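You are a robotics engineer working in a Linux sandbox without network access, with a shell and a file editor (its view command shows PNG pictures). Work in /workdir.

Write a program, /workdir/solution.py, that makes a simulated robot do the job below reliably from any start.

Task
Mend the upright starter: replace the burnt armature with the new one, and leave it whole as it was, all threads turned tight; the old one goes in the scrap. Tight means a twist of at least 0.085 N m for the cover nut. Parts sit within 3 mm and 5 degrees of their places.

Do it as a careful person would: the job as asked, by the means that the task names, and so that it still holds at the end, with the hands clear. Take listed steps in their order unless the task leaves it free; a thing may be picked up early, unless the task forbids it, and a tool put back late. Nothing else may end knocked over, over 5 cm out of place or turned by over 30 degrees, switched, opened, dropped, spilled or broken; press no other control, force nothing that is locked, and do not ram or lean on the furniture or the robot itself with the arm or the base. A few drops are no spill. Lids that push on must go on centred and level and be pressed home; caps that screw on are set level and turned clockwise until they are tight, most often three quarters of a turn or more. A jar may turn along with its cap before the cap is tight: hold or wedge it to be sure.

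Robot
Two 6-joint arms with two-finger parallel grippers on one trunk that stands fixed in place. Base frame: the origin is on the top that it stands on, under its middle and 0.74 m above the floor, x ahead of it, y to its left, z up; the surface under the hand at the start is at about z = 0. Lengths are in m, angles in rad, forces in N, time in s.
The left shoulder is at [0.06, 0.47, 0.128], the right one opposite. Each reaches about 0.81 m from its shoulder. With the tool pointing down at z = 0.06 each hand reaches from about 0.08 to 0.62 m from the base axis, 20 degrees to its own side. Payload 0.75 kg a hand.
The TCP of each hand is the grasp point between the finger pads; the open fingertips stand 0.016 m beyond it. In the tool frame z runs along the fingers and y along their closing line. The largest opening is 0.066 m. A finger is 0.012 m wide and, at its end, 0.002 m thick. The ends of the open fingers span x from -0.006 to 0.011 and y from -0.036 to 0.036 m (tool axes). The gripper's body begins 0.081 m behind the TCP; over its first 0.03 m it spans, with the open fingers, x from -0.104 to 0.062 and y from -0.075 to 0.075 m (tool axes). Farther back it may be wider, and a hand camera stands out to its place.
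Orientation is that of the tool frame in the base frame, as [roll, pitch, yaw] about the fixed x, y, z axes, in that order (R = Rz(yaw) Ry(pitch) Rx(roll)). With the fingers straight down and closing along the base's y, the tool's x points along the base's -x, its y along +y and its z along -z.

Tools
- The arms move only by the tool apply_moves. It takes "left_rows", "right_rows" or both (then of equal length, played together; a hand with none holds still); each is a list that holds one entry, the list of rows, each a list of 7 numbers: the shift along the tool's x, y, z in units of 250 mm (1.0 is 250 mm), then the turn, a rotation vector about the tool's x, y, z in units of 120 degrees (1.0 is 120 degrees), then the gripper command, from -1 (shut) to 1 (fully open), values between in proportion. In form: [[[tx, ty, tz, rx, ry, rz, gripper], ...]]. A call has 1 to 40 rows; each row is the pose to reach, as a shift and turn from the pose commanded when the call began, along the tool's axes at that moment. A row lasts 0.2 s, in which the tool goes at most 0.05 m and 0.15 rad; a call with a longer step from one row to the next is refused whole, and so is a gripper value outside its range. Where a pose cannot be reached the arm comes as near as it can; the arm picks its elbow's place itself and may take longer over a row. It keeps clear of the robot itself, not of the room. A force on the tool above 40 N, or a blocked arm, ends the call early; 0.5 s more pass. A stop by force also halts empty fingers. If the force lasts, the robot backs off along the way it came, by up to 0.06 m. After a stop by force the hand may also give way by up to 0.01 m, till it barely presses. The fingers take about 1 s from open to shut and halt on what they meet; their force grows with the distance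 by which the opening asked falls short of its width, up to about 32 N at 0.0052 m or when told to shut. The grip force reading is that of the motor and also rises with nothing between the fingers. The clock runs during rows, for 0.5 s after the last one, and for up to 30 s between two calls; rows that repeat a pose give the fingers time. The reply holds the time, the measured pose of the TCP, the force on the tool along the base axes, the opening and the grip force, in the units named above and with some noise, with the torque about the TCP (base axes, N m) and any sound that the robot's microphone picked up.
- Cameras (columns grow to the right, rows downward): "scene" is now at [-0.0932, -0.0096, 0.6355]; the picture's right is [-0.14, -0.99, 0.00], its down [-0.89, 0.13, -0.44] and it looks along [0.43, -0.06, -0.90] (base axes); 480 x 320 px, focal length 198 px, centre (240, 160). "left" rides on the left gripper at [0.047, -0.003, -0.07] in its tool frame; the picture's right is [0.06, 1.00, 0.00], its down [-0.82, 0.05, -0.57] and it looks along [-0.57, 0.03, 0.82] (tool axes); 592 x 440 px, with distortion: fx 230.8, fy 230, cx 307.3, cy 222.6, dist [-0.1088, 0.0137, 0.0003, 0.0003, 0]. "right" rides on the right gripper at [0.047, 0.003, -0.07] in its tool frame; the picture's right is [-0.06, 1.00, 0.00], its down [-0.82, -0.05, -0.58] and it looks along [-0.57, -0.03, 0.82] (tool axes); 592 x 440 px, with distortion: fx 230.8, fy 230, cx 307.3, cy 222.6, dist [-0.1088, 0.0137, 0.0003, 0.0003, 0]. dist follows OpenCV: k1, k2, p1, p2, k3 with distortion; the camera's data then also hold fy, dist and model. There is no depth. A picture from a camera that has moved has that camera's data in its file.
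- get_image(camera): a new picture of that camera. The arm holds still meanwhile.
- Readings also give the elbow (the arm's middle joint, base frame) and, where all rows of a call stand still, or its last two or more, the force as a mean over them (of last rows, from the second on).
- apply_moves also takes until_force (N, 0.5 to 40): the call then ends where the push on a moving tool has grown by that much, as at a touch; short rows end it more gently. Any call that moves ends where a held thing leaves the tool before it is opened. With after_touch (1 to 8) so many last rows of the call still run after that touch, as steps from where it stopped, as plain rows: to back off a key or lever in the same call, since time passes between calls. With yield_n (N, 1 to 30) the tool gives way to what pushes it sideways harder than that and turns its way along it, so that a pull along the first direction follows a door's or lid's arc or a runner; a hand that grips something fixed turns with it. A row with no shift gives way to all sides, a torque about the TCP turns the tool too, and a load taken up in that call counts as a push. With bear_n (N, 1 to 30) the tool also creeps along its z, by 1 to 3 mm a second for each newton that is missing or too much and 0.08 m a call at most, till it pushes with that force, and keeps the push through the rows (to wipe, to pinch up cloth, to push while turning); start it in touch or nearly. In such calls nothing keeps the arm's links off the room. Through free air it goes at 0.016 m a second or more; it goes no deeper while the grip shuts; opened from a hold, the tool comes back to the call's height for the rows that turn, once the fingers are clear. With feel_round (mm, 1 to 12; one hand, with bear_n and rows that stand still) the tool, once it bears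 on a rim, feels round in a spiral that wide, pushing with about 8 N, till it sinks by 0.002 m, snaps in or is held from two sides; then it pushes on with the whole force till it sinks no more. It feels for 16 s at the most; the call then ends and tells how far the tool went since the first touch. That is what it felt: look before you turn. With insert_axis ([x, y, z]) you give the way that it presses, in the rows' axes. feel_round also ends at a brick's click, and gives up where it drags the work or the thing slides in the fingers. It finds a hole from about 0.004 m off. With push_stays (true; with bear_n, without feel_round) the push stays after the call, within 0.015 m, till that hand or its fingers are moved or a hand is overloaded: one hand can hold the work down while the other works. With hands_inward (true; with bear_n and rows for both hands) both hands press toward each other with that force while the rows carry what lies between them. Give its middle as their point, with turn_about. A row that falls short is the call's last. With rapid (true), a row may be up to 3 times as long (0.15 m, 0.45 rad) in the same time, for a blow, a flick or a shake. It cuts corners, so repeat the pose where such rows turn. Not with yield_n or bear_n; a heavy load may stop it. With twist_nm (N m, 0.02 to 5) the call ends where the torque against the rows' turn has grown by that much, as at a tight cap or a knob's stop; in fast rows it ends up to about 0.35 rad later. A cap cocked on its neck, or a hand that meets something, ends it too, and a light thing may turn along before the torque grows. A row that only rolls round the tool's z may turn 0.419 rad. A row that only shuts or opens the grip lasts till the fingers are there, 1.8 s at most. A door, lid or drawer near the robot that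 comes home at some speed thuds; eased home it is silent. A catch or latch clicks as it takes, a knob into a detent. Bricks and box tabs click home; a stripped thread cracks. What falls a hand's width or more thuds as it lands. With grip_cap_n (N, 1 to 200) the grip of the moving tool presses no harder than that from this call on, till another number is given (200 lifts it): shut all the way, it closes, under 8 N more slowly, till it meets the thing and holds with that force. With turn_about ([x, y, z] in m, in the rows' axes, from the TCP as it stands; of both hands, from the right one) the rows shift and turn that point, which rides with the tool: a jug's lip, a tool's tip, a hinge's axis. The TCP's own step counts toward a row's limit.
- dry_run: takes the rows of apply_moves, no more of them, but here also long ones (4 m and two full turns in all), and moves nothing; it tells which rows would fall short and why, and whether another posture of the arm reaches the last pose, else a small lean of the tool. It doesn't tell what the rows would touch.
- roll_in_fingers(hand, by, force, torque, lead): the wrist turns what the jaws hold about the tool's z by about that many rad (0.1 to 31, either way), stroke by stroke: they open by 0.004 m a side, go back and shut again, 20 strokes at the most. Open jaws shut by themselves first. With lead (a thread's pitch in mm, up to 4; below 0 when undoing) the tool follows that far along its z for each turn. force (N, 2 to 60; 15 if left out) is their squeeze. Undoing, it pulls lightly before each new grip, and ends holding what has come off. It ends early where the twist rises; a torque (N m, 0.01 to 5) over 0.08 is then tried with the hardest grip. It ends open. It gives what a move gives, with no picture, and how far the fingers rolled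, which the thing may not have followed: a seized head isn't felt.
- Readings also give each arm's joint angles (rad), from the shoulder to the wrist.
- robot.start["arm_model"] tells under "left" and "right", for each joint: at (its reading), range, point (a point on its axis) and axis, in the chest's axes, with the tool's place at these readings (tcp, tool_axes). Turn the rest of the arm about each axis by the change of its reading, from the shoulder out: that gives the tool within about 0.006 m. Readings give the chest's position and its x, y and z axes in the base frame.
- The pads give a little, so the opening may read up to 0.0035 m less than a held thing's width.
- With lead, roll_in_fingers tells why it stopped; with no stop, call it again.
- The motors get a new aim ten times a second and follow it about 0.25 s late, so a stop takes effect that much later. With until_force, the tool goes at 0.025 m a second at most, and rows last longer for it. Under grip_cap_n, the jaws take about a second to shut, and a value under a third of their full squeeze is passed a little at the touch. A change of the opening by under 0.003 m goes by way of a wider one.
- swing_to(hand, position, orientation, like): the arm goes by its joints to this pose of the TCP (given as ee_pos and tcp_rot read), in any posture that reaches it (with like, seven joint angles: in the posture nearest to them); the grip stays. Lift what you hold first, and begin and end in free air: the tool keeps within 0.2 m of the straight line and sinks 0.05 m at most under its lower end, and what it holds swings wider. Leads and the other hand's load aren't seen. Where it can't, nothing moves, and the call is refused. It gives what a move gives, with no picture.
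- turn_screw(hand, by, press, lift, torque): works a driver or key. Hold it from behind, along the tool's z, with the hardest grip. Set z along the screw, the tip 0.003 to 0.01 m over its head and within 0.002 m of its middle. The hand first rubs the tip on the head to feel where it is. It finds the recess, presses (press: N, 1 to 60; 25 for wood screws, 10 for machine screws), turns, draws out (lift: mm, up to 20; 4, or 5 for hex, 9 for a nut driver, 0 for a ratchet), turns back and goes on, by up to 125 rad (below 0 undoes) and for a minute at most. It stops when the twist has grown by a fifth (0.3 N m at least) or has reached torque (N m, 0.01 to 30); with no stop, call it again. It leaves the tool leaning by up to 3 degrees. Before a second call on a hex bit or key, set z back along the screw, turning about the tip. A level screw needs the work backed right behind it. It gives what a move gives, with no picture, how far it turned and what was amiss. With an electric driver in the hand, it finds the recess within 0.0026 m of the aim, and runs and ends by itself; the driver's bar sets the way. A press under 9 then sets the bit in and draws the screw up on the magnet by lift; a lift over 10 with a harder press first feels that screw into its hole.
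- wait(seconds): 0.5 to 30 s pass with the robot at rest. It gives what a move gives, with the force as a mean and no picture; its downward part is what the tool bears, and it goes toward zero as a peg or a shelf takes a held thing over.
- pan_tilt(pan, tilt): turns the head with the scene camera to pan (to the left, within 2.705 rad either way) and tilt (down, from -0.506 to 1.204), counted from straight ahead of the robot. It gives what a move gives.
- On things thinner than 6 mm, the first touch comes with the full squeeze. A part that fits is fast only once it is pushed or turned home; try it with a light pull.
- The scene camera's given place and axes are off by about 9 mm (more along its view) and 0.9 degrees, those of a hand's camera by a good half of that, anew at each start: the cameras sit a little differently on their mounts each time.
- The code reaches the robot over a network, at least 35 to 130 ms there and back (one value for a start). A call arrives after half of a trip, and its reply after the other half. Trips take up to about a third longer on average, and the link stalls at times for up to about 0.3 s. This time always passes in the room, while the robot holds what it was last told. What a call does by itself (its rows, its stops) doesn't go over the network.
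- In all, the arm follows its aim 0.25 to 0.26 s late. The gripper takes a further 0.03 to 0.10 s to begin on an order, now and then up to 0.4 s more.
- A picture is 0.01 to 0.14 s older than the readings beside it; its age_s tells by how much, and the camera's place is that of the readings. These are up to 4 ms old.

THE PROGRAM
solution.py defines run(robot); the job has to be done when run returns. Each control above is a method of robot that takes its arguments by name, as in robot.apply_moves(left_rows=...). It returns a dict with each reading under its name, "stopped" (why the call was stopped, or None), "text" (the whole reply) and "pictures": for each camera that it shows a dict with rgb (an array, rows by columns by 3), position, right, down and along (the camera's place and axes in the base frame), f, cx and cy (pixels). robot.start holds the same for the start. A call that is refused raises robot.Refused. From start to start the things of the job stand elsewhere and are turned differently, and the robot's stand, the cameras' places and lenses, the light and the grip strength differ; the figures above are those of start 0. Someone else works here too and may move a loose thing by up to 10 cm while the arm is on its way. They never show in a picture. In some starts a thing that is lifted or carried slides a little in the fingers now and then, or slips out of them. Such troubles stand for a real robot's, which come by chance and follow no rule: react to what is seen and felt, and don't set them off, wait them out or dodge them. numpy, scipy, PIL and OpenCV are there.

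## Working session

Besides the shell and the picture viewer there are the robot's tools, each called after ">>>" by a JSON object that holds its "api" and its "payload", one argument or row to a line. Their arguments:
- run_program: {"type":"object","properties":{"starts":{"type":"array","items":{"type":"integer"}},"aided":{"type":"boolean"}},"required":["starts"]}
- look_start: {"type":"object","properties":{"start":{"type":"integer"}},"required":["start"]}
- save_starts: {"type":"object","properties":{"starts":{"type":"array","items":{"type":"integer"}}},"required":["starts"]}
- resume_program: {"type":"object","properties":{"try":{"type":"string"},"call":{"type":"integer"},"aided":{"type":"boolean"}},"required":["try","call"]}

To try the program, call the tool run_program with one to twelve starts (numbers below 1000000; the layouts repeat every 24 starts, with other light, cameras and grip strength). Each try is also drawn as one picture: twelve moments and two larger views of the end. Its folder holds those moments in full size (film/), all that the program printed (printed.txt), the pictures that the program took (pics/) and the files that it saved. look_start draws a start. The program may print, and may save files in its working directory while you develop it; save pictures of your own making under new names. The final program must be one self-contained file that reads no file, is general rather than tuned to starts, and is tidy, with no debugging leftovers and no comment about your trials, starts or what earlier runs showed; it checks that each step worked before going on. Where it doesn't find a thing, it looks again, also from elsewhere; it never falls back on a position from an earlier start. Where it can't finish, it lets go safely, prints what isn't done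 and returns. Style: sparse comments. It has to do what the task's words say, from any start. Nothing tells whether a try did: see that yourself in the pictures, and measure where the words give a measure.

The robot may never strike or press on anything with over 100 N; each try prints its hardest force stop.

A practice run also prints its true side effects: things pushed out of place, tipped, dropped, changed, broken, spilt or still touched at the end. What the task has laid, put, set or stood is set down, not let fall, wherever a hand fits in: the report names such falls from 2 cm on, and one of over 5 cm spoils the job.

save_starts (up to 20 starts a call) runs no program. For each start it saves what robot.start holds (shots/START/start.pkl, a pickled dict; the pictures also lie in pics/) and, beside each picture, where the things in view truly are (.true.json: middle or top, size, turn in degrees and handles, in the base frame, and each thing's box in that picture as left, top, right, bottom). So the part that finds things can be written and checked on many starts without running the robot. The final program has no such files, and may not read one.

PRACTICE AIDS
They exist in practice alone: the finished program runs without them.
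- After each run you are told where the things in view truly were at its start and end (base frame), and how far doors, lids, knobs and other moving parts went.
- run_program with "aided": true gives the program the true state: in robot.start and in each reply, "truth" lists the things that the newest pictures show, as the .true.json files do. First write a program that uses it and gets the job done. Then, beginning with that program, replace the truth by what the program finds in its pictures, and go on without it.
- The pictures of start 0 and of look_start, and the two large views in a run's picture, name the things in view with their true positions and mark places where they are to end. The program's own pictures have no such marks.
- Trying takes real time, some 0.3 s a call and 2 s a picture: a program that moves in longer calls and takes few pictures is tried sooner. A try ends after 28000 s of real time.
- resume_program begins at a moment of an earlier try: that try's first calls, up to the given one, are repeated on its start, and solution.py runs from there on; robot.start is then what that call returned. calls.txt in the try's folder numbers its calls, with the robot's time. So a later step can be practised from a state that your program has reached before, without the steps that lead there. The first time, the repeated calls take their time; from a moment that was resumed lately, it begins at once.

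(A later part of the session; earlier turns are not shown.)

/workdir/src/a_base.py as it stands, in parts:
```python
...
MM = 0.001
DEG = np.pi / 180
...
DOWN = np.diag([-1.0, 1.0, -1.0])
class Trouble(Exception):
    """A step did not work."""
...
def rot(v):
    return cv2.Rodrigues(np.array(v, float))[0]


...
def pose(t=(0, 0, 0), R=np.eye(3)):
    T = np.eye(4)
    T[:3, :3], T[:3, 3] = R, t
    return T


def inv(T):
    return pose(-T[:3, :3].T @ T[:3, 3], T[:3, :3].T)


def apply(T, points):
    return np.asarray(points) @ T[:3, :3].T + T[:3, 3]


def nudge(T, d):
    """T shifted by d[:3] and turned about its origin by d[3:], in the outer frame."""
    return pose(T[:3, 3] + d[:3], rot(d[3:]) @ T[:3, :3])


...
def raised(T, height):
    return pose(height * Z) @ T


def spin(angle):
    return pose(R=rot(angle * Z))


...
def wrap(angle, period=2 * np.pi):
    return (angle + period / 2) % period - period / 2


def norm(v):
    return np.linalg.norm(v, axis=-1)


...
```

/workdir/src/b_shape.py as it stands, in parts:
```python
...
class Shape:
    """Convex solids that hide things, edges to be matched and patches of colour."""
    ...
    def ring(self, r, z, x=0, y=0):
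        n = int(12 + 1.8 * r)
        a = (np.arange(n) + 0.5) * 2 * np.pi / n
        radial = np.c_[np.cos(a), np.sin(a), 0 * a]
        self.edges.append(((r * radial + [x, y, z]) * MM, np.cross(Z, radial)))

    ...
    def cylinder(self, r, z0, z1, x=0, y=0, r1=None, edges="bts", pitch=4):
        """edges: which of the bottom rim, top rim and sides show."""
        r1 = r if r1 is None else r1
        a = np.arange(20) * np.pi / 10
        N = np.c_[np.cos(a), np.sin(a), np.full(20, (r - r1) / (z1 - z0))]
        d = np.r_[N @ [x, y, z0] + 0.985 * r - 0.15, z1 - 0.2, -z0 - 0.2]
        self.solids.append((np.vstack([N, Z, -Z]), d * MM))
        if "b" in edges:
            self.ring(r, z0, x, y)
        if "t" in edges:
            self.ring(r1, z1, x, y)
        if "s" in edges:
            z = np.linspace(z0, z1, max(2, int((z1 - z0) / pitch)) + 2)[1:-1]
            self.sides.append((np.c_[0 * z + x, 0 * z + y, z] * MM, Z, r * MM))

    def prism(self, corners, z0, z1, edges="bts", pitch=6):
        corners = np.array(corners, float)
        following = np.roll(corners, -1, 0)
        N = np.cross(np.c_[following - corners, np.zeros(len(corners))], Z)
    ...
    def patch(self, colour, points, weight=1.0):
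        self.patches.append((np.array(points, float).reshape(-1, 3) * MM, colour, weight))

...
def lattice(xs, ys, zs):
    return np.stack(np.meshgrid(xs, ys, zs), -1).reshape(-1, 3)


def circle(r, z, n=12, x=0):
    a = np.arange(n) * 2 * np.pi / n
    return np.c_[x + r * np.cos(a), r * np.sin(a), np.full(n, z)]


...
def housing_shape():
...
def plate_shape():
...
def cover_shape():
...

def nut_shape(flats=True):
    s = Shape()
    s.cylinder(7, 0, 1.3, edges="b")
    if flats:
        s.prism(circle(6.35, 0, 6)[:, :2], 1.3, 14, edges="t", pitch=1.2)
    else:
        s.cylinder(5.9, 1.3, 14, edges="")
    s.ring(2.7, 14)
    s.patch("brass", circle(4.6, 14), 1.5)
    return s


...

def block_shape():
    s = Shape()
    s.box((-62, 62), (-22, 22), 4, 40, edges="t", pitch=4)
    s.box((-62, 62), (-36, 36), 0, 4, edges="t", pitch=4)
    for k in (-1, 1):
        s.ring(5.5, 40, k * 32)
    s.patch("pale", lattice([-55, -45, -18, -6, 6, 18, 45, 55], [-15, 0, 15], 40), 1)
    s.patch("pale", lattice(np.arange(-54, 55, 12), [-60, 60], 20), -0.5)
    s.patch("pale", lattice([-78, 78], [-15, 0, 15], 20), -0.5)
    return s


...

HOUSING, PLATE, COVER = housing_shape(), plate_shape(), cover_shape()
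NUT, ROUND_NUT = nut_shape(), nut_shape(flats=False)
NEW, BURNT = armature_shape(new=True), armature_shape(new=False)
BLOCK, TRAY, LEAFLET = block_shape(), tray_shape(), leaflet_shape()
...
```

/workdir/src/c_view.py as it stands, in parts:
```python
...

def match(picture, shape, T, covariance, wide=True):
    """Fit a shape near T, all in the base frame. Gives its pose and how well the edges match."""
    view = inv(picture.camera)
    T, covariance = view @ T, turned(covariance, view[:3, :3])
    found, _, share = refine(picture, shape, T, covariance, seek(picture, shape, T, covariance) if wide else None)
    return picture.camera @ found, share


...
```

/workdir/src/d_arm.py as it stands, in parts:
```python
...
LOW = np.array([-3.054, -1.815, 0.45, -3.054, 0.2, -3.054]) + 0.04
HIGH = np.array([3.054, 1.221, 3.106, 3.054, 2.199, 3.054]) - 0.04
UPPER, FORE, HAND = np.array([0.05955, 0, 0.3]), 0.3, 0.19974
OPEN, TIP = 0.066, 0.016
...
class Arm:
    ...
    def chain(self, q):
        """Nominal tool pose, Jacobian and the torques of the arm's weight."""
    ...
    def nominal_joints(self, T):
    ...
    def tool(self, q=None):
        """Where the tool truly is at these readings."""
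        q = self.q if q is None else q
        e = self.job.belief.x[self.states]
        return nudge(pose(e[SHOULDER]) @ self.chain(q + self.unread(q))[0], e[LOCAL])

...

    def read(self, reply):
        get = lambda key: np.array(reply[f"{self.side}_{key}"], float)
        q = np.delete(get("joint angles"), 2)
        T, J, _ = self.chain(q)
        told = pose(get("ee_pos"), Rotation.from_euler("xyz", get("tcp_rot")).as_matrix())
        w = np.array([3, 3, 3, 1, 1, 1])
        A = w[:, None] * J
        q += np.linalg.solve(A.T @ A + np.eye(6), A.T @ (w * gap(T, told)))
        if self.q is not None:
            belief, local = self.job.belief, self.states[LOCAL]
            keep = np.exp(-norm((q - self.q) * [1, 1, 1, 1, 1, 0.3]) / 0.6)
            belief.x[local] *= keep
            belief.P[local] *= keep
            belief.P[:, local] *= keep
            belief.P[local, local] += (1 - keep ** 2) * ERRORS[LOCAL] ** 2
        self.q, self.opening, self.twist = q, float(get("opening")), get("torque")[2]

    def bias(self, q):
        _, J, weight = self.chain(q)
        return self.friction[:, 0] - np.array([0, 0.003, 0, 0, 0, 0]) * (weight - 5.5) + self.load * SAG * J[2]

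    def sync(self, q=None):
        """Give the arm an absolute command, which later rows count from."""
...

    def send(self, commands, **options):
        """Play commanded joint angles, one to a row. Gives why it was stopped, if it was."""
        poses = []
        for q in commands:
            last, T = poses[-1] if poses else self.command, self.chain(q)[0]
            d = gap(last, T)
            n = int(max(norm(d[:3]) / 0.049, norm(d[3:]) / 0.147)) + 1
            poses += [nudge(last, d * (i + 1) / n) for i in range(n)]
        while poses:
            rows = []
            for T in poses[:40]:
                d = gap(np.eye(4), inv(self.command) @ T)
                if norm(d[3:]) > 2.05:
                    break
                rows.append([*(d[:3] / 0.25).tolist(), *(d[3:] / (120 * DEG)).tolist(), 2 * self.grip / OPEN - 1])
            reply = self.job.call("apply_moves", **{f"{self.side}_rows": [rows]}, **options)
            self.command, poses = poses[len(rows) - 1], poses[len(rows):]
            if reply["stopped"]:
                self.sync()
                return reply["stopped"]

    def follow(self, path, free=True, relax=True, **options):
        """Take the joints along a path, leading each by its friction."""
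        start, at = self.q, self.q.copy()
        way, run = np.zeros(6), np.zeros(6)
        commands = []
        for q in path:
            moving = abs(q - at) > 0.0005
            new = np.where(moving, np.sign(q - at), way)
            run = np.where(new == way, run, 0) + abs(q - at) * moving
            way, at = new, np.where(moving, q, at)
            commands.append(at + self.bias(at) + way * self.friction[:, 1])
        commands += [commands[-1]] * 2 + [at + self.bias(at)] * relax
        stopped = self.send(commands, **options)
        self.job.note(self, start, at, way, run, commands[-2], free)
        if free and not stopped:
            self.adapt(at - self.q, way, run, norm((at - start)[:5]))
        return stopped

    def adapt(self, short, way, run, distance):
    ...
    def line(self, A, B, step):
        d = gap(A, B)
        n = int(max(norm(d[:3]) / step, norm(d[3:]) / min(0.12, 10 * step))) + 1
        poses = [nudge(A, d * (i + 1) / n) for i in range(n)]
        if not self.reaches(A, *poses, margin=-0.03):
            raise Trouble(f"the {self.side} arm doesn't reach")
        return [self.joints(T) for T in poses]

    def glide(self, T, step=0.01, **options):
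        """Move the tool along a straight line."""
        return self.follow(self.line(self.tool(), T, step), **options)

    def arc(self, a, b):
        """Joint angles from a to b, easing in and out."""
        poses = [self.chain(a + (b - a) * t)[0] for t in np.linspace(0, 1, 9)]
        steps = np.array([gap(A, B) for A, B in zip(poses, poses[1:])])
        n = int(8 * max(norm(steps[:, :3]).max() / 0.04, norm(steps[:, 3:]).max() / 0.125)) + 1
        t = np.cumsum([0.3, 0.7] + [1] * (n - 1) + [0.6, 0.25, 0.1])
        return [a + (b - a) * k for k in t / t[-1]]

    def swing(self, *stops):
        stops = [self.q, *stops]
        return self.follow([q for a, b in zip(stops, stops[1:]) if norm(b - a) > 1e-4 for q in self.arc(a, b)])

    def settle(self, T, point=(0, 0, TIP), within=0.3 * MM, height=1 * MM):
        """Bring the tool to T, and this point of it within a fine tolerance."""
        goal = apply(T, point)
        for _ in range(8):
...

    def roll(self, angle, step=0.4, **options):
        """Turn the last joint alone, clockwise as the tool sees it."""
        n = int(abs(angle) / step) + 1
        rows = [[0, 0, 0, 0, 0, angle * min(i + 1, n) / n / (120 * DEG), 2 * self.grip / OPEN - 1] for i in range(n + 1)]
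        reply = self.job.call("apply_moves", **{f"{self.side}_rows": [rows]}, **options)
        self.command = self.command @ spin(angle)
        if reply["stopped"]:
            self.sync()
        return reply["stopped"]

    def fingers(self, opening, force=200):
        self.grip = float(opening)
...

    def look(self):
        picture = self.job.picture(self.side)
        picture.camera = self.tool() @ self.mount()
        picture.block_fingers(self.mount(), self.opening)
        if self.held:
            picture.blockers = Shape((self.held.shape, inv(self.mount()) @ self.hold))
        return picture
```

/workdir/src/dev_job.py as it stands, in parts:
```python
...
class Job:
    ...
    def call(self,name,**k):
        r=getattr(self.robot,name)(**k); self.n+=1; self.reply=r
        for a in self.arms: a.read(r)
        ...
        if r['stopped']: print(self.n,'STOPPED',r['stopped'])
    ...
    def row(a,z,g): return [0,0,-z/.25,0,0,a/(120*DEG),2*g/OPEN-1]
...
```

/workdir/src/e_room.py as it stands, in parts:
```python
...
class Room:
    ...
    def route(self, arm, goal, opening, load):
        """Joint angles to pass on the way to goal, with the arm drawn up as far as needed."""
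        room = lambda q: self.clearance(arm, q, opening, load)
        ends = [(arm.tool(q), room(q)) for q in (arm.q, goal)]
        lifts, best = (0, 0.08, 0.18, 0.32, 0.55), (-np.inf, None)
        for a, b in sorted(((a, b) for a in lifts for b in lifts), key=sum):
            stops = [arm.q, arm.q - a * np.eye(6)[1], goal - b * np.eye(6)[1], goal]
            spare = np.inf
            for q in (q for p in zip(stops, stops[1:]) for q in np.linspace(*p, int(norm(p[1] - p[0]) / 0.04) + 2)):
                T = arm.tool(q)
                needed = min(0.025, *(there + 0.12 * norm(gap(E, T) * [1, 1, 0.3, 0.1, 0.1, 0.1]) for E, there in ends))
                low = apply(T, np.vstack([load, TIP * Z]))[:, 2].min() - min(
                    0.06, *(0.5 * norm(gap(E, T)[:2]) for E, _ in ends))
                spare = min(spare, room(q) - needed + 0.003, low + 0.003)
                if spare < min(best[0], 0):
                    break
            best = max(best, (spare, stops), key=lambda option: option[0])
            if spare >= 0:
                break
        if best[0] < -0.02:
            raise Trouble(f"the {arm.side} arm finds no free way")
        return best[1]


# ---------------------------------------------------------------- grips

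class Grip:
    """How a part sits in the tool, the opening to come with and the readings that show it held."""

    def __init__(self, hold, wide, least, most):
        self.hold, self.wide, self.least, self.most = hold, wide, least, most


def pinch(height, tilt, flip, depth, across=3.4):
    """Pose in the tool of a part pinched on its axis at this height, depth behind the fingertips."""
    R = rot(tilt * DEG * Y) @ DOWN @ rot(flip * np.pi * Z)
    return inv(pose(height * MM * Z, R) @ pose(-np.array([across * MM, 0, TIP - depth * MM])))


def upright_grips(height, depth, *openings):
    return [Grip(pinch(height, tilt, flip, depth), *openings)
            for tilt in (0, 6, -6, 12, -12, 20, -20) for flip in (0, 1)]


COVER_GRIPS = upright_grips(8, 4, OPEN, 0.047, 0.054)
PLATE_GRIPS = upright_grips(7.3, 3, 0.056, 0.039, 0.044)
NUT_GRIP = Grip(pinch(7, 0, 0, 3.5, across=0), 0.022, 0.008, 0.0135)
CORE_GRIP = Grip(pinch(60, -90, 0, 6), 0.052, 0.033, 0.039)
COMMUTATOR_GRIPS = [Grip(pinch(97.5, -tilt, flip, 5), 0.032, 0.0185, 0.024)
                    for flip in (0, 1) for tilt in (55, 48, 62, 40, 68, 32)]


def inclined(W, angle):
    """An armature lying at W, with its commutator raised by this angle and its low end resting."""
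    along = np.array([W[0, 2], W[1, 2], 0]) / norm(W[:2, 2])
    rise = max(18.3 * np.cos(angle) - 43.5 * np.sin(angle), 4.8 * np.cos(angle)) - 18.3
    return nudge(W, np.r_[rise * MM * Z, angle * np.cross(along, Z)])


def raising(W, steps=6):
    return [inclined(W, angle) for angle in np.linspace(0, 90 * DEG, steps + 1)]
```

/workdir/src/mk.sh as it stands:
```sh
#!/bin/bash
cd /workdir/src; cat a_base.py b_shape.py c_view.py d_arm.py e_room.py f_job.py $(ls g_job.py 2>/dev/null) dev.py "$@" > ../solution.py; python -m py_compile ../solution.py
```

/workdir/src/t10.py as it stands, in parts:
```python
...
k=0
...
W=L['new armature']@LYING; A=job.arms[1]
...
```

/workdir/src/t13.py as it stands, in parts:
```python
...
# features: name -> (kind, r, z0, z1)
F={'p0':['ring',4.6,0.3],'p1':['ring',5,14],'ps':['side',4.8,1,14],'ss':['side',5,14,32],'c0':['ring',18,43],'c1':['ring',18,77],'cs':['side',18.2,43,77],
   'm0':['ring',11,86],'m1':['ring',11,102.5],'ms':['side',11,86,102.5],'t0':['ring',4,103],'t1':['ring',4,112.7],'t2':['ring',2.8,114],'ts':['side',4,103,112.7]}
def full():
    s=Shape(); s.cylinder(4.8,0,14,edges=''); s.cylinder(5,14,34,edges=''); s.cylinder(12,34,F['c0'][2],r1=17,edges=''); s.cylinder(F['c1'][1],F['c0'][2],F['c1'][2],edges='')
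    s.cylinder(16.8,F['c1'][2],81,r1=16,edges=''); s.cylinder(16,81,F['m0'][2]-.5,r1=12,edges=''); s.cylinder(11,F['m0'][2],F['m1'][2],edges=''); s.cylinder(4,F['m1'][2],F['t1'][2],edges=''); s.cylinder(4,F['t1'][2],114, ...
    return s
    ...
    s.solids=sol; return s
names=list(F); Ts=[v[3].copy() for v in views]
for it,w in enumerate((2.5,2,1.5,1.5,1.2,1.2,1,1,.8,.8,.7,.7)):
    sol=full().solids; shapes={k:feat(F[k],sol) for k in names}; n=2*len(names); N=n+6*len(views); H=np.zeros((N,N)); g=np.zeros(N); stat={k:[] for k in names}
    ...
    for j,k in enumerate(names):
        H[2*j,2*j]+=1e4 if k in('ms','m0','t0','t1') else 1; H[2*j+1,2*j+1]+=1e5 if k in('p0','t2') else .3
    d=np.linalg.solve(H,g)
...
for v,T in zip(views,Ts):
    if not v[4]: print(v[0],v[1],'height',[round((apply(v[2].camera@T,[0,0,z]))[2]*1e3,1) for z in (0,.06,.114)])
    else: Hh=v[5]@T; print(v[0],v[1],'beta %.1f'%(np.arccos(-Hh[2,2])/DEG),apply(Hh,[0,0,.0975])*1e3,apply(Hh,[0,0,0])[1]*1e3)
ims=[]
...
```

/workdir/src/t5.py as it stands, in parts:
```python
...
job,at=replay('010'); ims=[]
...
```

```bash
cd /workdir/src; python - <<'E'
s=open('t13.py').read()
s=s.replace("s.cylinder(4.8,0,14,edges=''); s.cylinder(5,14,34,edges='')","s.cylinder(min(F['ps'][1],F['p0'][1])-.1,.5,14,edges=''); s.cylinder(min(F['ss'][1],F['p1'][1])-.1,14,34,edges='')")
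s=s.replace("s.cylinder(4,F['m1'][2],F['t1'][2],edges=''); s.cylinder(4,F['t1'][2],114,r1=2.8,edges='')","s.cylinder(3.8,F['m1'][2],F['t1'][2],edges=''); s.cylinder(3.8,F['t1'][2],114,r1=2.6,edges='')")
s=s.replace("1e4 if k in('ms','m0','t0','t1') else 1","1e6 if k in('t0','t1','t2') else 1").replace("1e5 if k in('p0','t2')","1e6 if k in('p0','t2','t1')")
s=s.replace("(2.5,2,1.5,1.5,1.2,1.2,1,1,.8,.8,.7,.7)","(1.5,1.5,1.5,1.2,1.2,1.2,1,1,1,.8,.8,.7,.7)")
s=s.replace("Ts=[v[3].copy() for v in views]","Ts=[v[3].copy() for v in views]\nfor T in Ts: T[:3,3]*=.982")
s=s.replace("['ring',18,43]","['ring',18,42.5]").replace("['ring',18,77]","['ring',18,76]").replace("['ring',11,86]","['ring',11,85]").replace("102.5","102")
s=s.replace("[round((apply(v[2].camera@T,[0,0,z]))[2]*1e3,1) for z in (0,.06,.114)]","apply(v[2].camera@T,[[0,0,z] for z in (0,.06,.114)])[:,2]*1e3")
s=s.replace("    else: Hh=","    elif v[1] in(44,45,48,56): Hh=")
open('t13.py','w').write(s)
E
python t13.py 2>&1
```

```text
numpy/_core/fromnumeric.py:3860: RuntimeWarning: Mean of empty slice.
  return _methods._mean(a, axis=axis, dtype=dtype,
numpy/_core/_methods.py:144: RuntimeWarning: invalid value encountered in scalar divide
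  ret = ret.dtype.type(ret / rcount)
p0 ring [4.76 0.3 ] 338 0.69
p1 ring [ 4.71 12.25] 363 0.66
ps side [ 4.65  1.   14.  ] 295 0.52
ss side [ 4.32 14.   32.  ] 196 0.49
c0 ring [18.07 43.22] 881 0.53
c1 ring [17.12 75.04] 787 0.63
cs side [18.26 43.   77.  ] 936 0.64
m0 ring [10.76 84.41] 479 0.70
m1 ring [  9.38 101.97] 523 0.77
ms side [ 10.55  86.   102.  ] 0 nan
t0 ring [  4.   101.96] 382 0.76
t1 ring [  4.  112.7] 460 0.63
t2 ring [  2.8 114. ] 492 0.46
ts side [  3.91 103.   112.7 ] 216 0.65
012_start0 40 height [14.3  13.87 13.48]
012_start0 42 height [15.69 15.09 14.56]
012_start0 48 beta 54.4 [3.6  0.09 7.9 ] -0.41867943035215316
012_start0 56 beta 31.5 [ 5.27 -0.06  6.03] -0.9391215180632028
012_start2 39 height [15.7  14.5  13.41]
012_start2 41 height [16.44 15.87 15.35]
012_start2 48 beta 62.0 [3.36 0.39 7.04] -0.9357485912621453
012_start2 56 beta 24.3 [ 6.4  -0.06  3.81] -0.0616105528836201
012_start14 39 height [18.07 17.05 16.14]
012_start14 41 height [18.1  17.76 17.45]
012_start14 44 beta 55.5 [ 4.21 -0.22  7.67] 1.1500909192183602
012_start14 48 beta 33.4 [5.39 0.19 6.59] 0.010481490368742692
012_start14 56 beta 9.8 [8.36 0.27 4.42] 1.485134341565927
012_start15 40 height [19.2  18.08 17.07]
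012_start15 42 height [19.73 18.64 17.65]
012_start15 45 beta 54.9 [ 2.09 -0.15  8.08] -1.2686013493083212
```

```bash
cd /workdir/src; python - <<'E'
s=open('t13.py').read()
s=s.replace("'m1':['ring',11,102]","'m1':['ring',9.6,102],'m2':['ring',11,100.6]").replace("'ms':['side',11,86,102]","'ms':['side',11,86,100]").replace("'m0':['ring',11,85]","'m0':['ring',11,84.4]")
s=s.replace("s.cylinder(11,F['m0'][2],F['m1'][2],edges='')","s.cylinder(10.6,F['m0'][2],F['m2'][2],edges=''); s.cylinder(10.6,F['m2'][2],F['m1'][2],r1=9.2,edges='')")
s=s.replace("1e6 if k in('t0','t1','t2') else 1","1e6 if k in('t0','t1','t2','m0','m2','c0','c1','p1') else 1").replace("['ring',18,42.5]","['ring',17.6,43]").replace("['ring',18,76]","['ring',17.6,75]").replace("['ring',5,14]","['ring',4.8,12]").replace("['side',5,14,32]","['side',4.8,14,32]").replace("['side',4.8,1,14]","['side',4.8,1,12]").replace("18.2,43,77","18.2,43,75").replace("['ring',4,103]","['ring',4,102]")
open('t13.py','w').write(s)
E
python t13.py 2>&1
```

```text
p0 ring [4.76 0.3 ] 338 0.71
p1 ring [ 4.8  12.43] 358 0.70
ps side [ 4.82  1.   12.  ] 236 0.63
ss side [ 4.3 14.  32. ] 191 0.45
c0 ring [17.6  42.99] 767 0.52
c1 ring [17.6  75.59] 867 0.63
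cs side [18.28 43.   75.  ] 864 0.64
m0 ring [11.   84.68] 537 0.68
m1 ring [  9.41 102.02] 518 0.77
m2 ring [ 11.   100.55] 343 0.55
ms side [ 10.82  86.   100.  ] 80 0.67
t0 ring [  4. 102.] 385 0.77
t1 ring [  4.  112.7] 460 0.63
t2 ring [  2.8 114. ] 496 0.47
ts side [  3.91 103.   112.7 ] 216 0.67
012_start0 40 height [14.24 14.33 14.4 ]
012_start0 42 height [15.59 15.42 15.27]
012_start0 48 beta 54.1 [ 3.91 -0.08  7.49] -0.3965728816679951
012_start0 56 beta 31.6 [ 5.25 -0.11  6.11] -1.16420305935961
012_start2 39 height [15.57 14.8  14.1 ]
012_start2 41 height [16.18 16.07 15.98]
012_start2 48 beta 61.5 [3.69 0.48 6.62] -1.276360552031616
012_start2 56 beta 24.4 [ 6.24 -0.05  4.06] -0.03095790665353488
012_start14 39 height [17.9  17.55 17.24]
012_start14 41 height [17.93 17.88 17.83]
012_start14 44 beta 55.2 [ 4.48 -0.2   7.4 ] 1.271689546389176
012_start14 48 beta 33.4 [5.5  0.14 6.49] -0.012599573444017388
012_start14 56 beta 10.2 [8.07 0.24 4.93] 1.437992640265004
012_start15 40 height [19.03 18.39 17.82]
012_start15 42 height [19.6  18.9  18.26]
012_start15 45 beta 54.5 [ 2.44 -0.09  7.64] -1.1012160981529098
```

View /workdir/tmp/a.png

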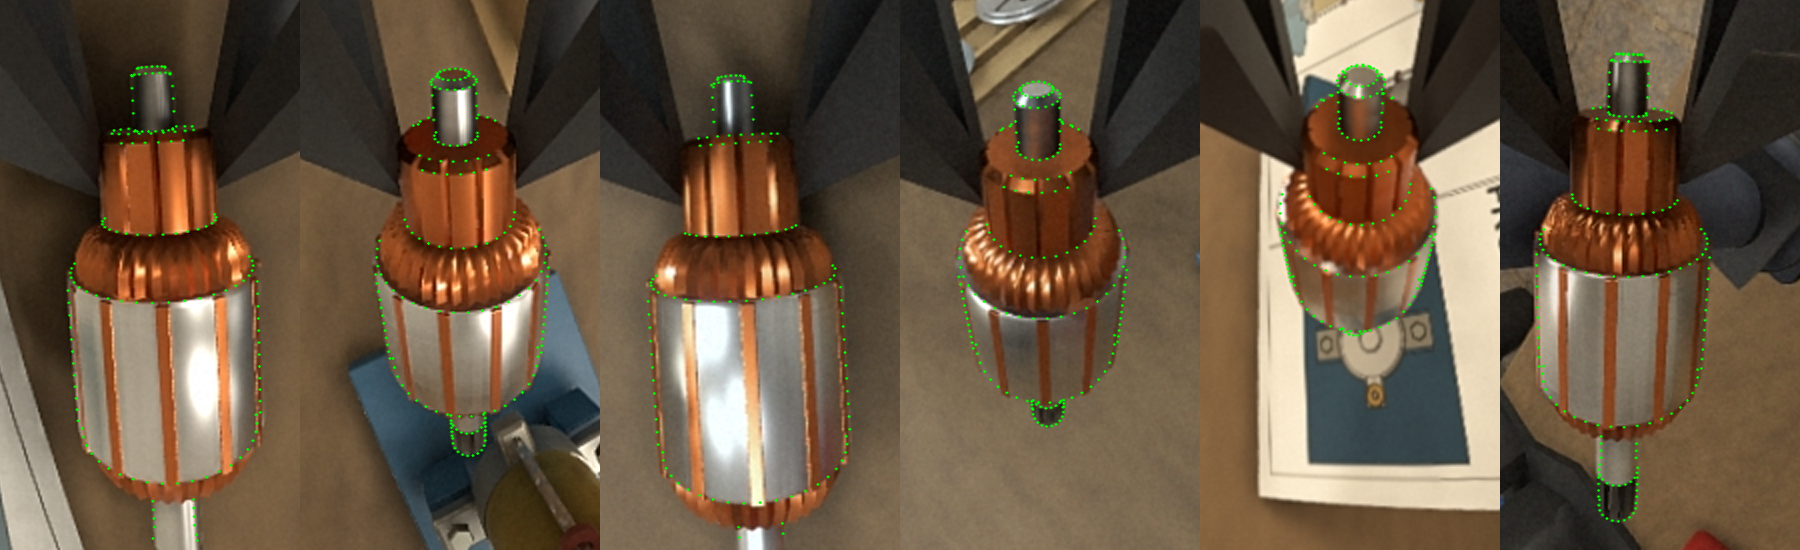

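```bash
cd /workdir/src; cat e3.py; cat ../runs/008_start0/printed.txt | cut -c1-190 | tail -42; head -c 1500 ../runs/008_start0/calls.txt
```

```text
def main(robot):
    job=restore(robot,STATE); A=job.arms[0]; A.sync(); k=-1
    pic=job.sight(A,draw=True)
    H=inhand(job,A,pic,NUT,pose((0,0,TIP+.003),DOWN),spread([.8*MM,.3*MM,1*MM],[1*DEG,3*DEG,1*DEG]))
    S=job.belief.starter(); top=apply(S,np.array([k*STUD_X,0,STUD_TOP])*MM); az=heading(top-A.shoulder)
    def at(d,z,yaw): return pose(top+np.r_[d,z]*MM,rot(yaw*Z))@inv(H)
    def tell(tag): print(job.n,tag,'nut',(apply(A.tool()@H,[0,0,0])-top)*1e3,'F',A.force,'T',job.reply['left_torque'],'op',A.opening,'ff',job.reply['left_finger_force'])
    yaw=az+2.6
    for d in ([0,0],[.8,0],[0,.8],[-1.4,0],[0,-1.4],[2,0],[0,2]):
        A.glide(at(d,3,yaw),step=.004); A.settle(at(d,3,yaw),within=.5*MM); tell('above %s'%d)
        A.glide(at(d,-3,yaw),step=.001,free=False,relax=False); tell('   down')
        A.glide(raised(A.tool(),.008),step=.003,free=False)
    pic=job.sight(A); H=inhand(job,A,pic,NUT,H,spread([.5*MM,.3*MM,.5*MM],[1*DEG,3*DEG,1*DEG])); d=[0,0]
    A.glide(at(d,3,yaw),step=.004); A.settle(at(d,3,yaw),within=.5*MM); tell('above')
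    A.glide(at(d,-9,yaw),step=.001,free=False,relax=False); tell('   down'); A.look(); print(nuts(job))
    lag=lambda:gap(A.chain(A.q)[0],A.command)[5]*1e3
    for i in range(10):
        if i: A.fingers(0)
        q=A.q[5]; st=A.roll(5*np.pi/3,twist_nm=.08); tell('rolled %.2f lag %.1f'%(q-A.q[5],lag()))
        if st: break
        A.fingers(.022); A.roll(-5*np.pi/3); A.send([A.nominal_joints(raised(A.command,-.0006))])
        if i%3==0: A.look(); print(nuts(job))
    print(job.reply['text'][-200:]); A.look(); print(nuts(job))
    for i in range(16):
        A.roll(4*DEG); tell('more q6 %.1f lag %.1f'%(A.q[5]/DEG,lag()))
        if 'sound' in job.reply['text']: print(job.reply['text'][-200:])
        if i%4==3: A.look(); print(nuts(job))
217 inhand 0.83 [-0.15  0.05 -0.05] [ 0.02 -0.74  0.03]
218 above nut [-0.3  -0.14  3.02] F [-0.7 -1.4  0.8] T [0.03, -0.08, 0.04] op 0.0099 ff 32.5
219    down nut [-0.12  0.19 -7.06] F [ 0.2 -1.4 10.8] T [0.24, 0.04, -0.11] op 0.0101 ff 31.8
[([0.196, 0.156, 0.157], 171.0, 0), ([0.221, 0.09, 0.152], -69.0, 0)]
221 rolled 5.22 lag -4.2 nut [ 0.1  -0.13 -7.95] F [-2.6  2.9  2.9] T [0.0, -0.02, 0.12] op 0.0101 ff 32.0
[([0.196, 0.156, 0.156], -128.0, 0), ([0.221, 0.09, 0.152], -69.0, 0)]
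227 rolled 5.22 lag -2.7 nut [  0.07  -0.15 -11.71] F [-0.6 -1.5  2.6] T [0.14, 0.1, 0.16] op 0.0119 ff 31.9
232 rolled 5.23 lag -2.4 nut [ -0.32   0.46 -13.11] F [-2.4  1.2 -0.5] T [-0.16, -0.01, 0.14] op 0.0128 ff 32.2
237 rolled 5.23 lag -2.5 nut [  0.41  -0.18 -14.14] F [-1.  -1.4  1. ] T [-0.1, -0.05, 0.14] op 0.0122 ff 31.9
[([0.196, 0.156, 0.154], 73.0, 0), ([0.221, 0.09, 0.152], -69.0, 0)]
243 rolled 5.23 lag -4.5 nut [  0.85  -0.55 -14.47] F [ 1.9 -6.2  2.5] T [0.13, 0.03, 0.2] op 0.0119 ff 31.5
248 rolled 5.22 lag -10.1 nut [  1.65  -0.91 -14.49] F [-0.6 -2.3 -0.2] T [-0.12, 0.02, 0.17] op 0.0119 ff 32.5
253 rolled 5.23 lag -0.8 nut [  0.54  -0.53 -14.38] F [ 0.6 -2.   3.6] T [0.13, -0.02, 0.14] op 0.0125 ff 31.7
[([0.196, 0.156, 0.152], -135.0, 0), ([0.221, 0.09, 0.152], -70.0, 0)]
259 STOPPED stopped in row 6 (left hand): the torque grew by the amount asked; the commanded pose is now the measured one
260 rolled 1.72 lag -3.6 nut [ -0.12   0.53 -14.59] F [-0.6 -0.9 -2. ] T [-0.01, -0.03, 0.02] op 0.0119 ff 32.1
 0.0, 1.412, -0.002, 1.899, 0.0]
right_elbow: [0.032, -0.473, 0.433]
chest position: [-0.0, 0.0, 0.1279]
chest axes: [[1.0, 0.0, 0.0], [0.0, 1.0, 0.0], [0.0, 0.0, 1.0]]
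head pan, tilt: [-0.143, 1.119]
[([0.196, 0.156, 0.152], 139.0, 0), ([0.221, 0.09, 0.152], -70.0, 0)]
262 more q6 47.1 lag -12.2 nut [ -0.18   0.69 -14.36] F [ 0.8 -1.   0.6] T [0.02, -0.02, 0.24] op 0.0119 ff 32.3
263 more q6 43.3 lag -15.3 nut [ -0.21   0.76 -14.4 ] F [ 0.1 -0.6  0.1] T [-0.08, 0.06, 0.33] op 0.0119 ff 31.9
264 more q6 39.2 lag -15.1 nut [ -0.62   1.05 -14.43] F [-1.6 -0.8 -0.7] T [-0.04, -0.03, 0.37] op 0.0122 ff 32.1
265 more q6 35.2 lag -15.2 nut [ -0.96   1.16 -14.39] F [-1.6  0.5 -0.8] T [-0.04, -0.01, 0.31] op 0.0125 ff 31.9
[([0.196, 0.156, 0.152], 135.0, 0), ([0.221, 0.09, 0.152], -70.0, 0)]
267 more q6 31.0 lag -11.9 nut [ -1.17   1.54 -14.35] F [-0.8  1.  -0.5] T [-0.07, 0.03, 0.29] op 0.0125 ff 31.6
268 more q6 26.8 lag -7.8 nut [ -1.44   2.16 -14.36] F [-3.3  4.1 -2.4] T [-0.1, -0.03, 0.28] op 0.0125 ff 31.9
269 more q6 22.6 lag -4.4 nut [ -2.25   3.05 -14.39] F [-1.8  1.1  4.1] T [-0.04, -0.13, 0.11] op 0.0119 ff 31.6
270 more q6 18.9 lag -8.7 nut [ -2.38   3.84 -14.46] F [-2.3  5.1  0.9] T [-0.07, 0.0, 0.14] op 0.0113 ff 32.5
[([0.196, 0.156, 0.152], 136.0, 0), ([0.221, 0.09, 0.152], -70.0, 0)]
272 more q6 15.2 lag -12.7 nut [ -2.59   4.32 -14.54] F [-3.9  6.9  0. ] T [-0.07, 0.03, 0.21] op 0.011 ff 31.3
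273 more q6 11.1 lag -10.2 nut [ -2.82   4.65 -14.43] F [-2.7  3.8  6.3] T [0.19, 0.08, 0.24] op 0.0107 ff 32.0
274 more q6 6.9 lag -6.2 nut [ -2.53   5.33 -14.45] F [-1.5  2.7  4.9] T [0.05, 0.16, 0.21] op 0.0104 ff 31.7
275 more q6 3.1 lag -9.7 nut [ -2.39   6.08 -14.41] F [-2.3  8.   4.3] T [0.08, 0.18, 0.09] op 0.0096 ff 32.1
[([0.196, 0.156, 0.152], 136.0, 0), ([0.221, 0.09, 0.152], -70.0, 0)]
277 more q6 -1.1 lag -7.8 nut [ -2.05   6.65 -14.26] F [-1.1  4.2  4.8] T [0.46, 0.06, 0.17] op 0.009 ff 31.4
278 more q6 -4.7 lag -15.8 nut [ -1.79   7.03 -14.44] F [-2.5  5.6  3.5] T [0.42, -0.04, 0.35] op 0.009 ff 31.6
279 more q6 -8.9 lag -13.4 nut [ -1.64   7.15 -14.47] F [-2.6  6.3  4. ] T [0.42, -0.08, 0.4] op 0.009 ff 31.8
280 more q6 -13.2 lag -9.9 nut [ -1.18   7.5  -14.31] F [-2.9  5.2  4.6] T [0.36, -0.09, 0.26] op 0.0087 ff 32.3
[([0.196, 0.156, 0.152], 135.0, 0), ([0.221, 0.09, 0.152], -70.0, 0)]
1 0.8 s swing_to
2 4.4 s apply_moves
3 5.3 s swing_to
4 9.7 s apply_moves
5 13.7 s apply_moves
6 13.8 s get_image
7 18.8 s apply_moves
8 18.9 s get_image
9 23.9 s apply_moves
10 24.0 s get_image
11 28.5 s apply_moves
12 31.5 s apply_moves
13 31.6 s get_image
14 35.9 s apply_moves
15 36.0 s get_image
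16 40.3 s apply_moves
17 40.5 s get_image
18 42.1 s apply_moves
19 44.6 s apply_moves
20 46.2 s apply_moves
21 47.6 s apply_moves
22 49.0 s apply_moves
23 50.5 s apply_moves
24 51.9 s apply_moves
25 53.3 s apply_moves
26 54.7 s apply_moves
27 56.1 s apply_moves
28 57.6 s apply_moves
29 57.7 s get_image
30 60.0 s apply_moves
31 61.4 s apply_moves
32 62.9 s apply_moves
33 64.3 s apply_moves
34 65.7 s apply_moves
35 67.1 s apply_moves
36 68.5 s apply_moves
37 69.9 s apply_moves
38 71.4 s apply_moves
39 72.6 s apply_moves
40 73.6 s apply_moves
41 74.6 s apply_moves
42 75.6 s apply_moves
43 78.8 s apply_moves
44 79.0 s get_image
45 80.2 s apply_moves
46 81.6 s apply_moves
47 82.8 s apply_moves
48 82.9 s get_image
49 86.5 s apply_moves
50 88.0 s apply_moves
51 89.4 s apply_moves
52 90.8 s apply_moves
53 92.2 s apply_moves
54 93.6 s apply_moves
55 94.8 s apply_moves
56 98.4 s apply_moves
57 98.5 s get_image
58 99.8 s apply_moves
59 101.2 s apply_moves
60 102.4 s apply_moves
61 102.5 s get_image
62 106.1 s apply_moves
63 107.5 s apply_moves
64 108.9 s apply_moves
65 110.3 s apply_moves
66 111.8 s apply_moves
67 113.2 s apply_moves
68 114.6 s apply_moves
69 116.0 s apply_moves
70 117.4 s a
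```

```bash
cd /workdir/src; mkdir -p old; mv e[1-6].py dev_job.py old_dev_job.py t0.py t1.py t2.py t3.py t5.py t6.py t8.py t10.py t11.py old/; cp t4.py t7.py t9.py old/
python - <<'E'
import re
s=open('b_shape.py').read()
a=s.index('def nut_shape'); b=s.index('def block_shape')
s=s[:a]+'''def nut_shape():
    s = Shape()
    s.cylinder(7, 0, 1.3, edges="b")
    s.cylinder(5.8, 1.3, 14, edges="ts", pitch=2.5)
    s.ring(2.7, 14)
    s.patch("brass", circle(4.6, 14), 1.5)
    return s


def armature_shape(new):
    s = Shape()
    s.cylinder(4.8, 0.3, 12.4, pitch=3)
    s.cylinder(4.6, 12.4, 34, edges="s")
    s.cylinder(12, 34, 43, r1=17, edges="")
    s.cylinder(17.6, 43, 75.6, edges="bt")
    s.flanks(18.3, 43, 75.6, pitch=2.5)
    s.cylinder(16.8, 75.6, 81, r1=16, edges="")
    s.cylinder(16, 81, 84.2, r1=12, edges="")
    s.cylinder(10.9, 84.7, 100.5, pitch=2.5)
    s.cylinder(10.9, 100.5, 102, r1=9.4, edges="t")
    s.cylinder(4, 102, 112.7, pitch=2)
    s.patch("grey", lattice(0, 0, [5, 11, 17, 23, 29, 108]), 0.7)
    s.patch("grey", lattice(0, [-19, 19], [5, 15, 25]), -0.5)
    s.patch("grey", lattice(0, [-30, 30], [45, 60, 75]), -0.5)
    if new:
        s.patch("grey", lattice([0, -7], [-7, 7], [50, 60, 70]), 0.5)
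        s.patch("copper", lattice([0, -5], [-5, 5], [81, 87, 93, 99]), 0.8)
        s.patch("copper", lattice(-5, [-8, 0, 8], 39), 0.4)
    return s


'''+s[b:]
s=s.replace('''        if "s" in edges:
            z = np.linspace(z0, z1, max(2, int((z1 - z0) / pitch)) + 2)[1:-1]
            self.sides.append((np.c_[0 * z + x, 0 * z + y, z] * MM, Z, r * MM))
''','''        if "s" in edges:
            self.flanks(r, z0, z1, x, y, pitch)

    def flanks(self, r, z0, z1, x=0, y=0, pitch=4):
        z = np.linspace(z0, z1, max(2, int((z1 - z0) / pitch)) + 2)[1:-1]
        self.sides.append((np.c_[0 * z + x, 0 * z + y, z] * MM, Z, r * MM))
''')
s=s.replace('''HOUSING, PLATE, COVER = housing_shape(), plate_shape(), cover_shape()
NUT, ROUND_NUT = nut_shape(), nut_shape(flats=False)
''','''HOUSING, PLATE, COVER, NUT = housing_shape(), plate_shape(), cover_shape(), nut_shape()
''')
open('b_shape.py','w').write(s)

s=open('c_view.py').read(); s=s.replace("share\n\n\n\n\ndef match","share\n\n\ndef match").rstrip('\n')+'\n\n\n'; open('c_view.py','w').write(s)

s=open('d_arm.py').read()
s=s.replace('''        """Play commanded joint angles, one to a row. Gives why it was stopped, if it was."""''','''        """Play commanded joint angles, one to a row."""''')
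s=s.replace('''    def send(self, commands, **options):''','''    def play(self, rows, **options):
        """Rows are nudges of the commanded pose along the tool's axes. Gives whether a twist ended them."""
        grip = 2 * self.grip / OPEN - 1
        rows = [[*(d[:3] / 0.25).tolist(), *(d[3:] / (120 * DEG)).tolist(), grip] for d in rows]
        stopped = self.job.call("apply_moves", **{f"{self.side}_rows": [rows]}, **options)["stopped"]
        if stopped:
            self.sync()
            if "torque grew" not in stopped:
                raise Trouble(f"the {self.side} arm was {stopped.split(';')[0]}")
        return bool(stopped)

    def send(self, commands):''')
a=s.index("                rows.append([*(d[:3] / 0.25)"); b=s.index("    def follow(")
s=s[:a]+'''                rows.append(d)
            self.play(rows)
            self.command, poses = poses[len(rows) - 1], poses[len(rows):]

'''+s[b:]
s=s.replace("def follow(self, path, free=True, relax=True, **options):","def follow(self, path, free=True, relax=True):")
s=s.replace("stopped = self.send(commands, **options)","self.send(commands)").replace("if free and not stopped:","if free:").replace("norm((at - start)[:5]))\n        return stopped\n","norm((at - start)[:5]))\n")
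s=s.replace("        return self.follow(self.line(self.tool(), T, step), **options)\n",'''        self.follow(self.line(self.tool(), T, step), **options)

    def lower(self, T, step=0.004, lag=0.0022):
        """Go down toward T until something is met. Gives whether it was."""
        height, slack = self.tool()[2, 3] - T[2, 3], 0.0015
        for left in np.linspace(height, 0, int(abs(height) / step) + 2)[1:]:
            self.glide(raised(T, left), step=step / 2.5, free=False, relax=False)
            behind = self.tool()[2, 3] - T[2, 3] - left
            self.job.trace(self, "lower", raised(T, left))
            if behind > slack + lag:
                return True
            slack = max(min(slack, behind), -0.0015)
        return False

    def relax(self):
        self.send([self.q + self.bias(self.q)] * 2)
''')
s=s.replace("        return self.follow([q for a, b in zip(stops","        self.follow([q for a, b in zip(stops")
s=s.replace('''    def read(self, reply):''','''    def drawn_up(self, q, angle):
        """These readings with the shoulder drawn back, and the tool turned no more than need be."""
        T, U = self.chain(q)[0], self.chain(q - angle * np.eye(6)[1])[0]
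        kept = self.nominal_joints(pose(apply(U, -HAND * Z) + HAND * T[:3, 2], T[:3, :3]))
        return (q + wrap(kept - q)).clip(np.minimum(q, LOW), np.maximum(q, HIGH))

    def read(self, reply):''')
a=s.index("    def roll("); b=s.index("    def look(")
s=s[:a]+'''    def roll(self, angle, step=0.4, **options):
        """Turn the last joint alone, clockwise as the tool sees it."""
        n = int(abs(angle) / step) + 1
        self.command = self.command @ spin(angle)
        return self.play([np.r_[np.zeros(5), angle * min(i + 1, n) / n] for i in range(n + 1)], **options)

    def fingers(self, opening, force=200):
        self.grip = float(opening)
        self.play(np.zeros((2, 6)), grip_cap_n=force)

'''+s[b:]
s=s.rstrip('\n')+'\n\n\n'
open('d_arm.py','w').write(s)

s=open('e_room.py').read()
s=s.replace("stops = [arm.q, arm.q - a * np.eye(6)[1], goal - b * np.eye(6)[1], goal]","stops = [arm.q, arm.drawn_up(arm.q, a), arm.drawn_up(goal, b), goal]")
s=s.replace("(0, 0.08, 0.18, 0.32, 0.55)","(0, 0.08, 0.18, 0.3, 0.45, 0.65)")
a=s.index("# ---------------------------------------------------------------- grips")
s=s[:a]+'''# ---------------------------------------------------------------- grips

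CLEAR, HOVER = 0.168, 0.035
PAD, SWING = 94 * MM * Z, 60 * DEG


class Grip:
    """The ways that a part may sit in the tool, the opening to come with, and the readings when held."""

    def __init__(self, height, depth, tilts, wide, least, most, across=3.4):
        self.wide, self.least, self.most = wide, least, most
        pad = pose(np.array([across * MM, 0, TIP - depth * MM]))
        self.holds = [pad @ inv(pose(height * MM * Z, rot(tilt * DEG * Y) @ DOWN @ rot(flip * np.pi * Z)))
                      for flip, tilt in tilts]


LEANS = [(flip, tilt) for tilt in (0, 6, -6, 12, -12, 20, -20) for flip in (0, 1)]
SLANTS = [(flip, -tilt) for flip in (0, 1) for tilt in (30, 22, 38, 14, 46, 5, -10, -22)]
NUT_GRIP = Grip(7, 3.5, [(0, 0)], 0.022, 0.008, 0.0135, across=0)
COVER_GRIP = Grip(8, 4, LEANS, OPEN, 0.047, 0.054)
PLATE_GRIP = Grip(7.3, 3, LEANS, 0.056, 0.039, 0.044)
ARMATURE_GRIP = Grip(PAD[2] / MM, 5.5, SLANTS, 0.034, 0.0185, 0.024)


def inclined(W, angle):
    """An armature lying at W, with its commutator raised by this angle and its low end resting."""
    along = np.array([W[0, 2], W[1, 2], 0]) / norm(W[:2, 2])
    rise = max(18.3 * np.cos(angle) - 43 * np.sin(angle), 4.8 * np.cos(angle)) - 18.3
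    return nudge(W, np.r_[rise * MM * Z, angle * np.cross(along, Z)])


def way(place, hold):
    """Tool poses from a part's rest till it hangs clear. A lying armature swings up between the fingers."""
    if place[2, 2] > 0.5:
        rise = CLEAR - place[2, 3] if place[2, 3] > 0.02 else HOVER
        return [raised(place, z) @ inv(hold) for z in np.linspace(0, rise, int(rise / 0.04) + 2)]
    poses = [inclined(place, angle) for angle in np.linspace(0, SWING, 7)]
    tools = [pose(apply(W, PAD) - apply(poses[-1], PAD)) @ poses[-1] @ inv(hold) for W in poses]
    return tools + [raised(tools[-1], 0.015)]


'''
open('e_room.py','w').write(s)
E
grep -n "ROUND_NUT" *.py | head
```

```text
f_job.py:20:        self.nuts = [Thing("cover nut", ROUND_NUT, (k * STUD_X, 0, NUT_Z)) for k in (-1, 1)]
```

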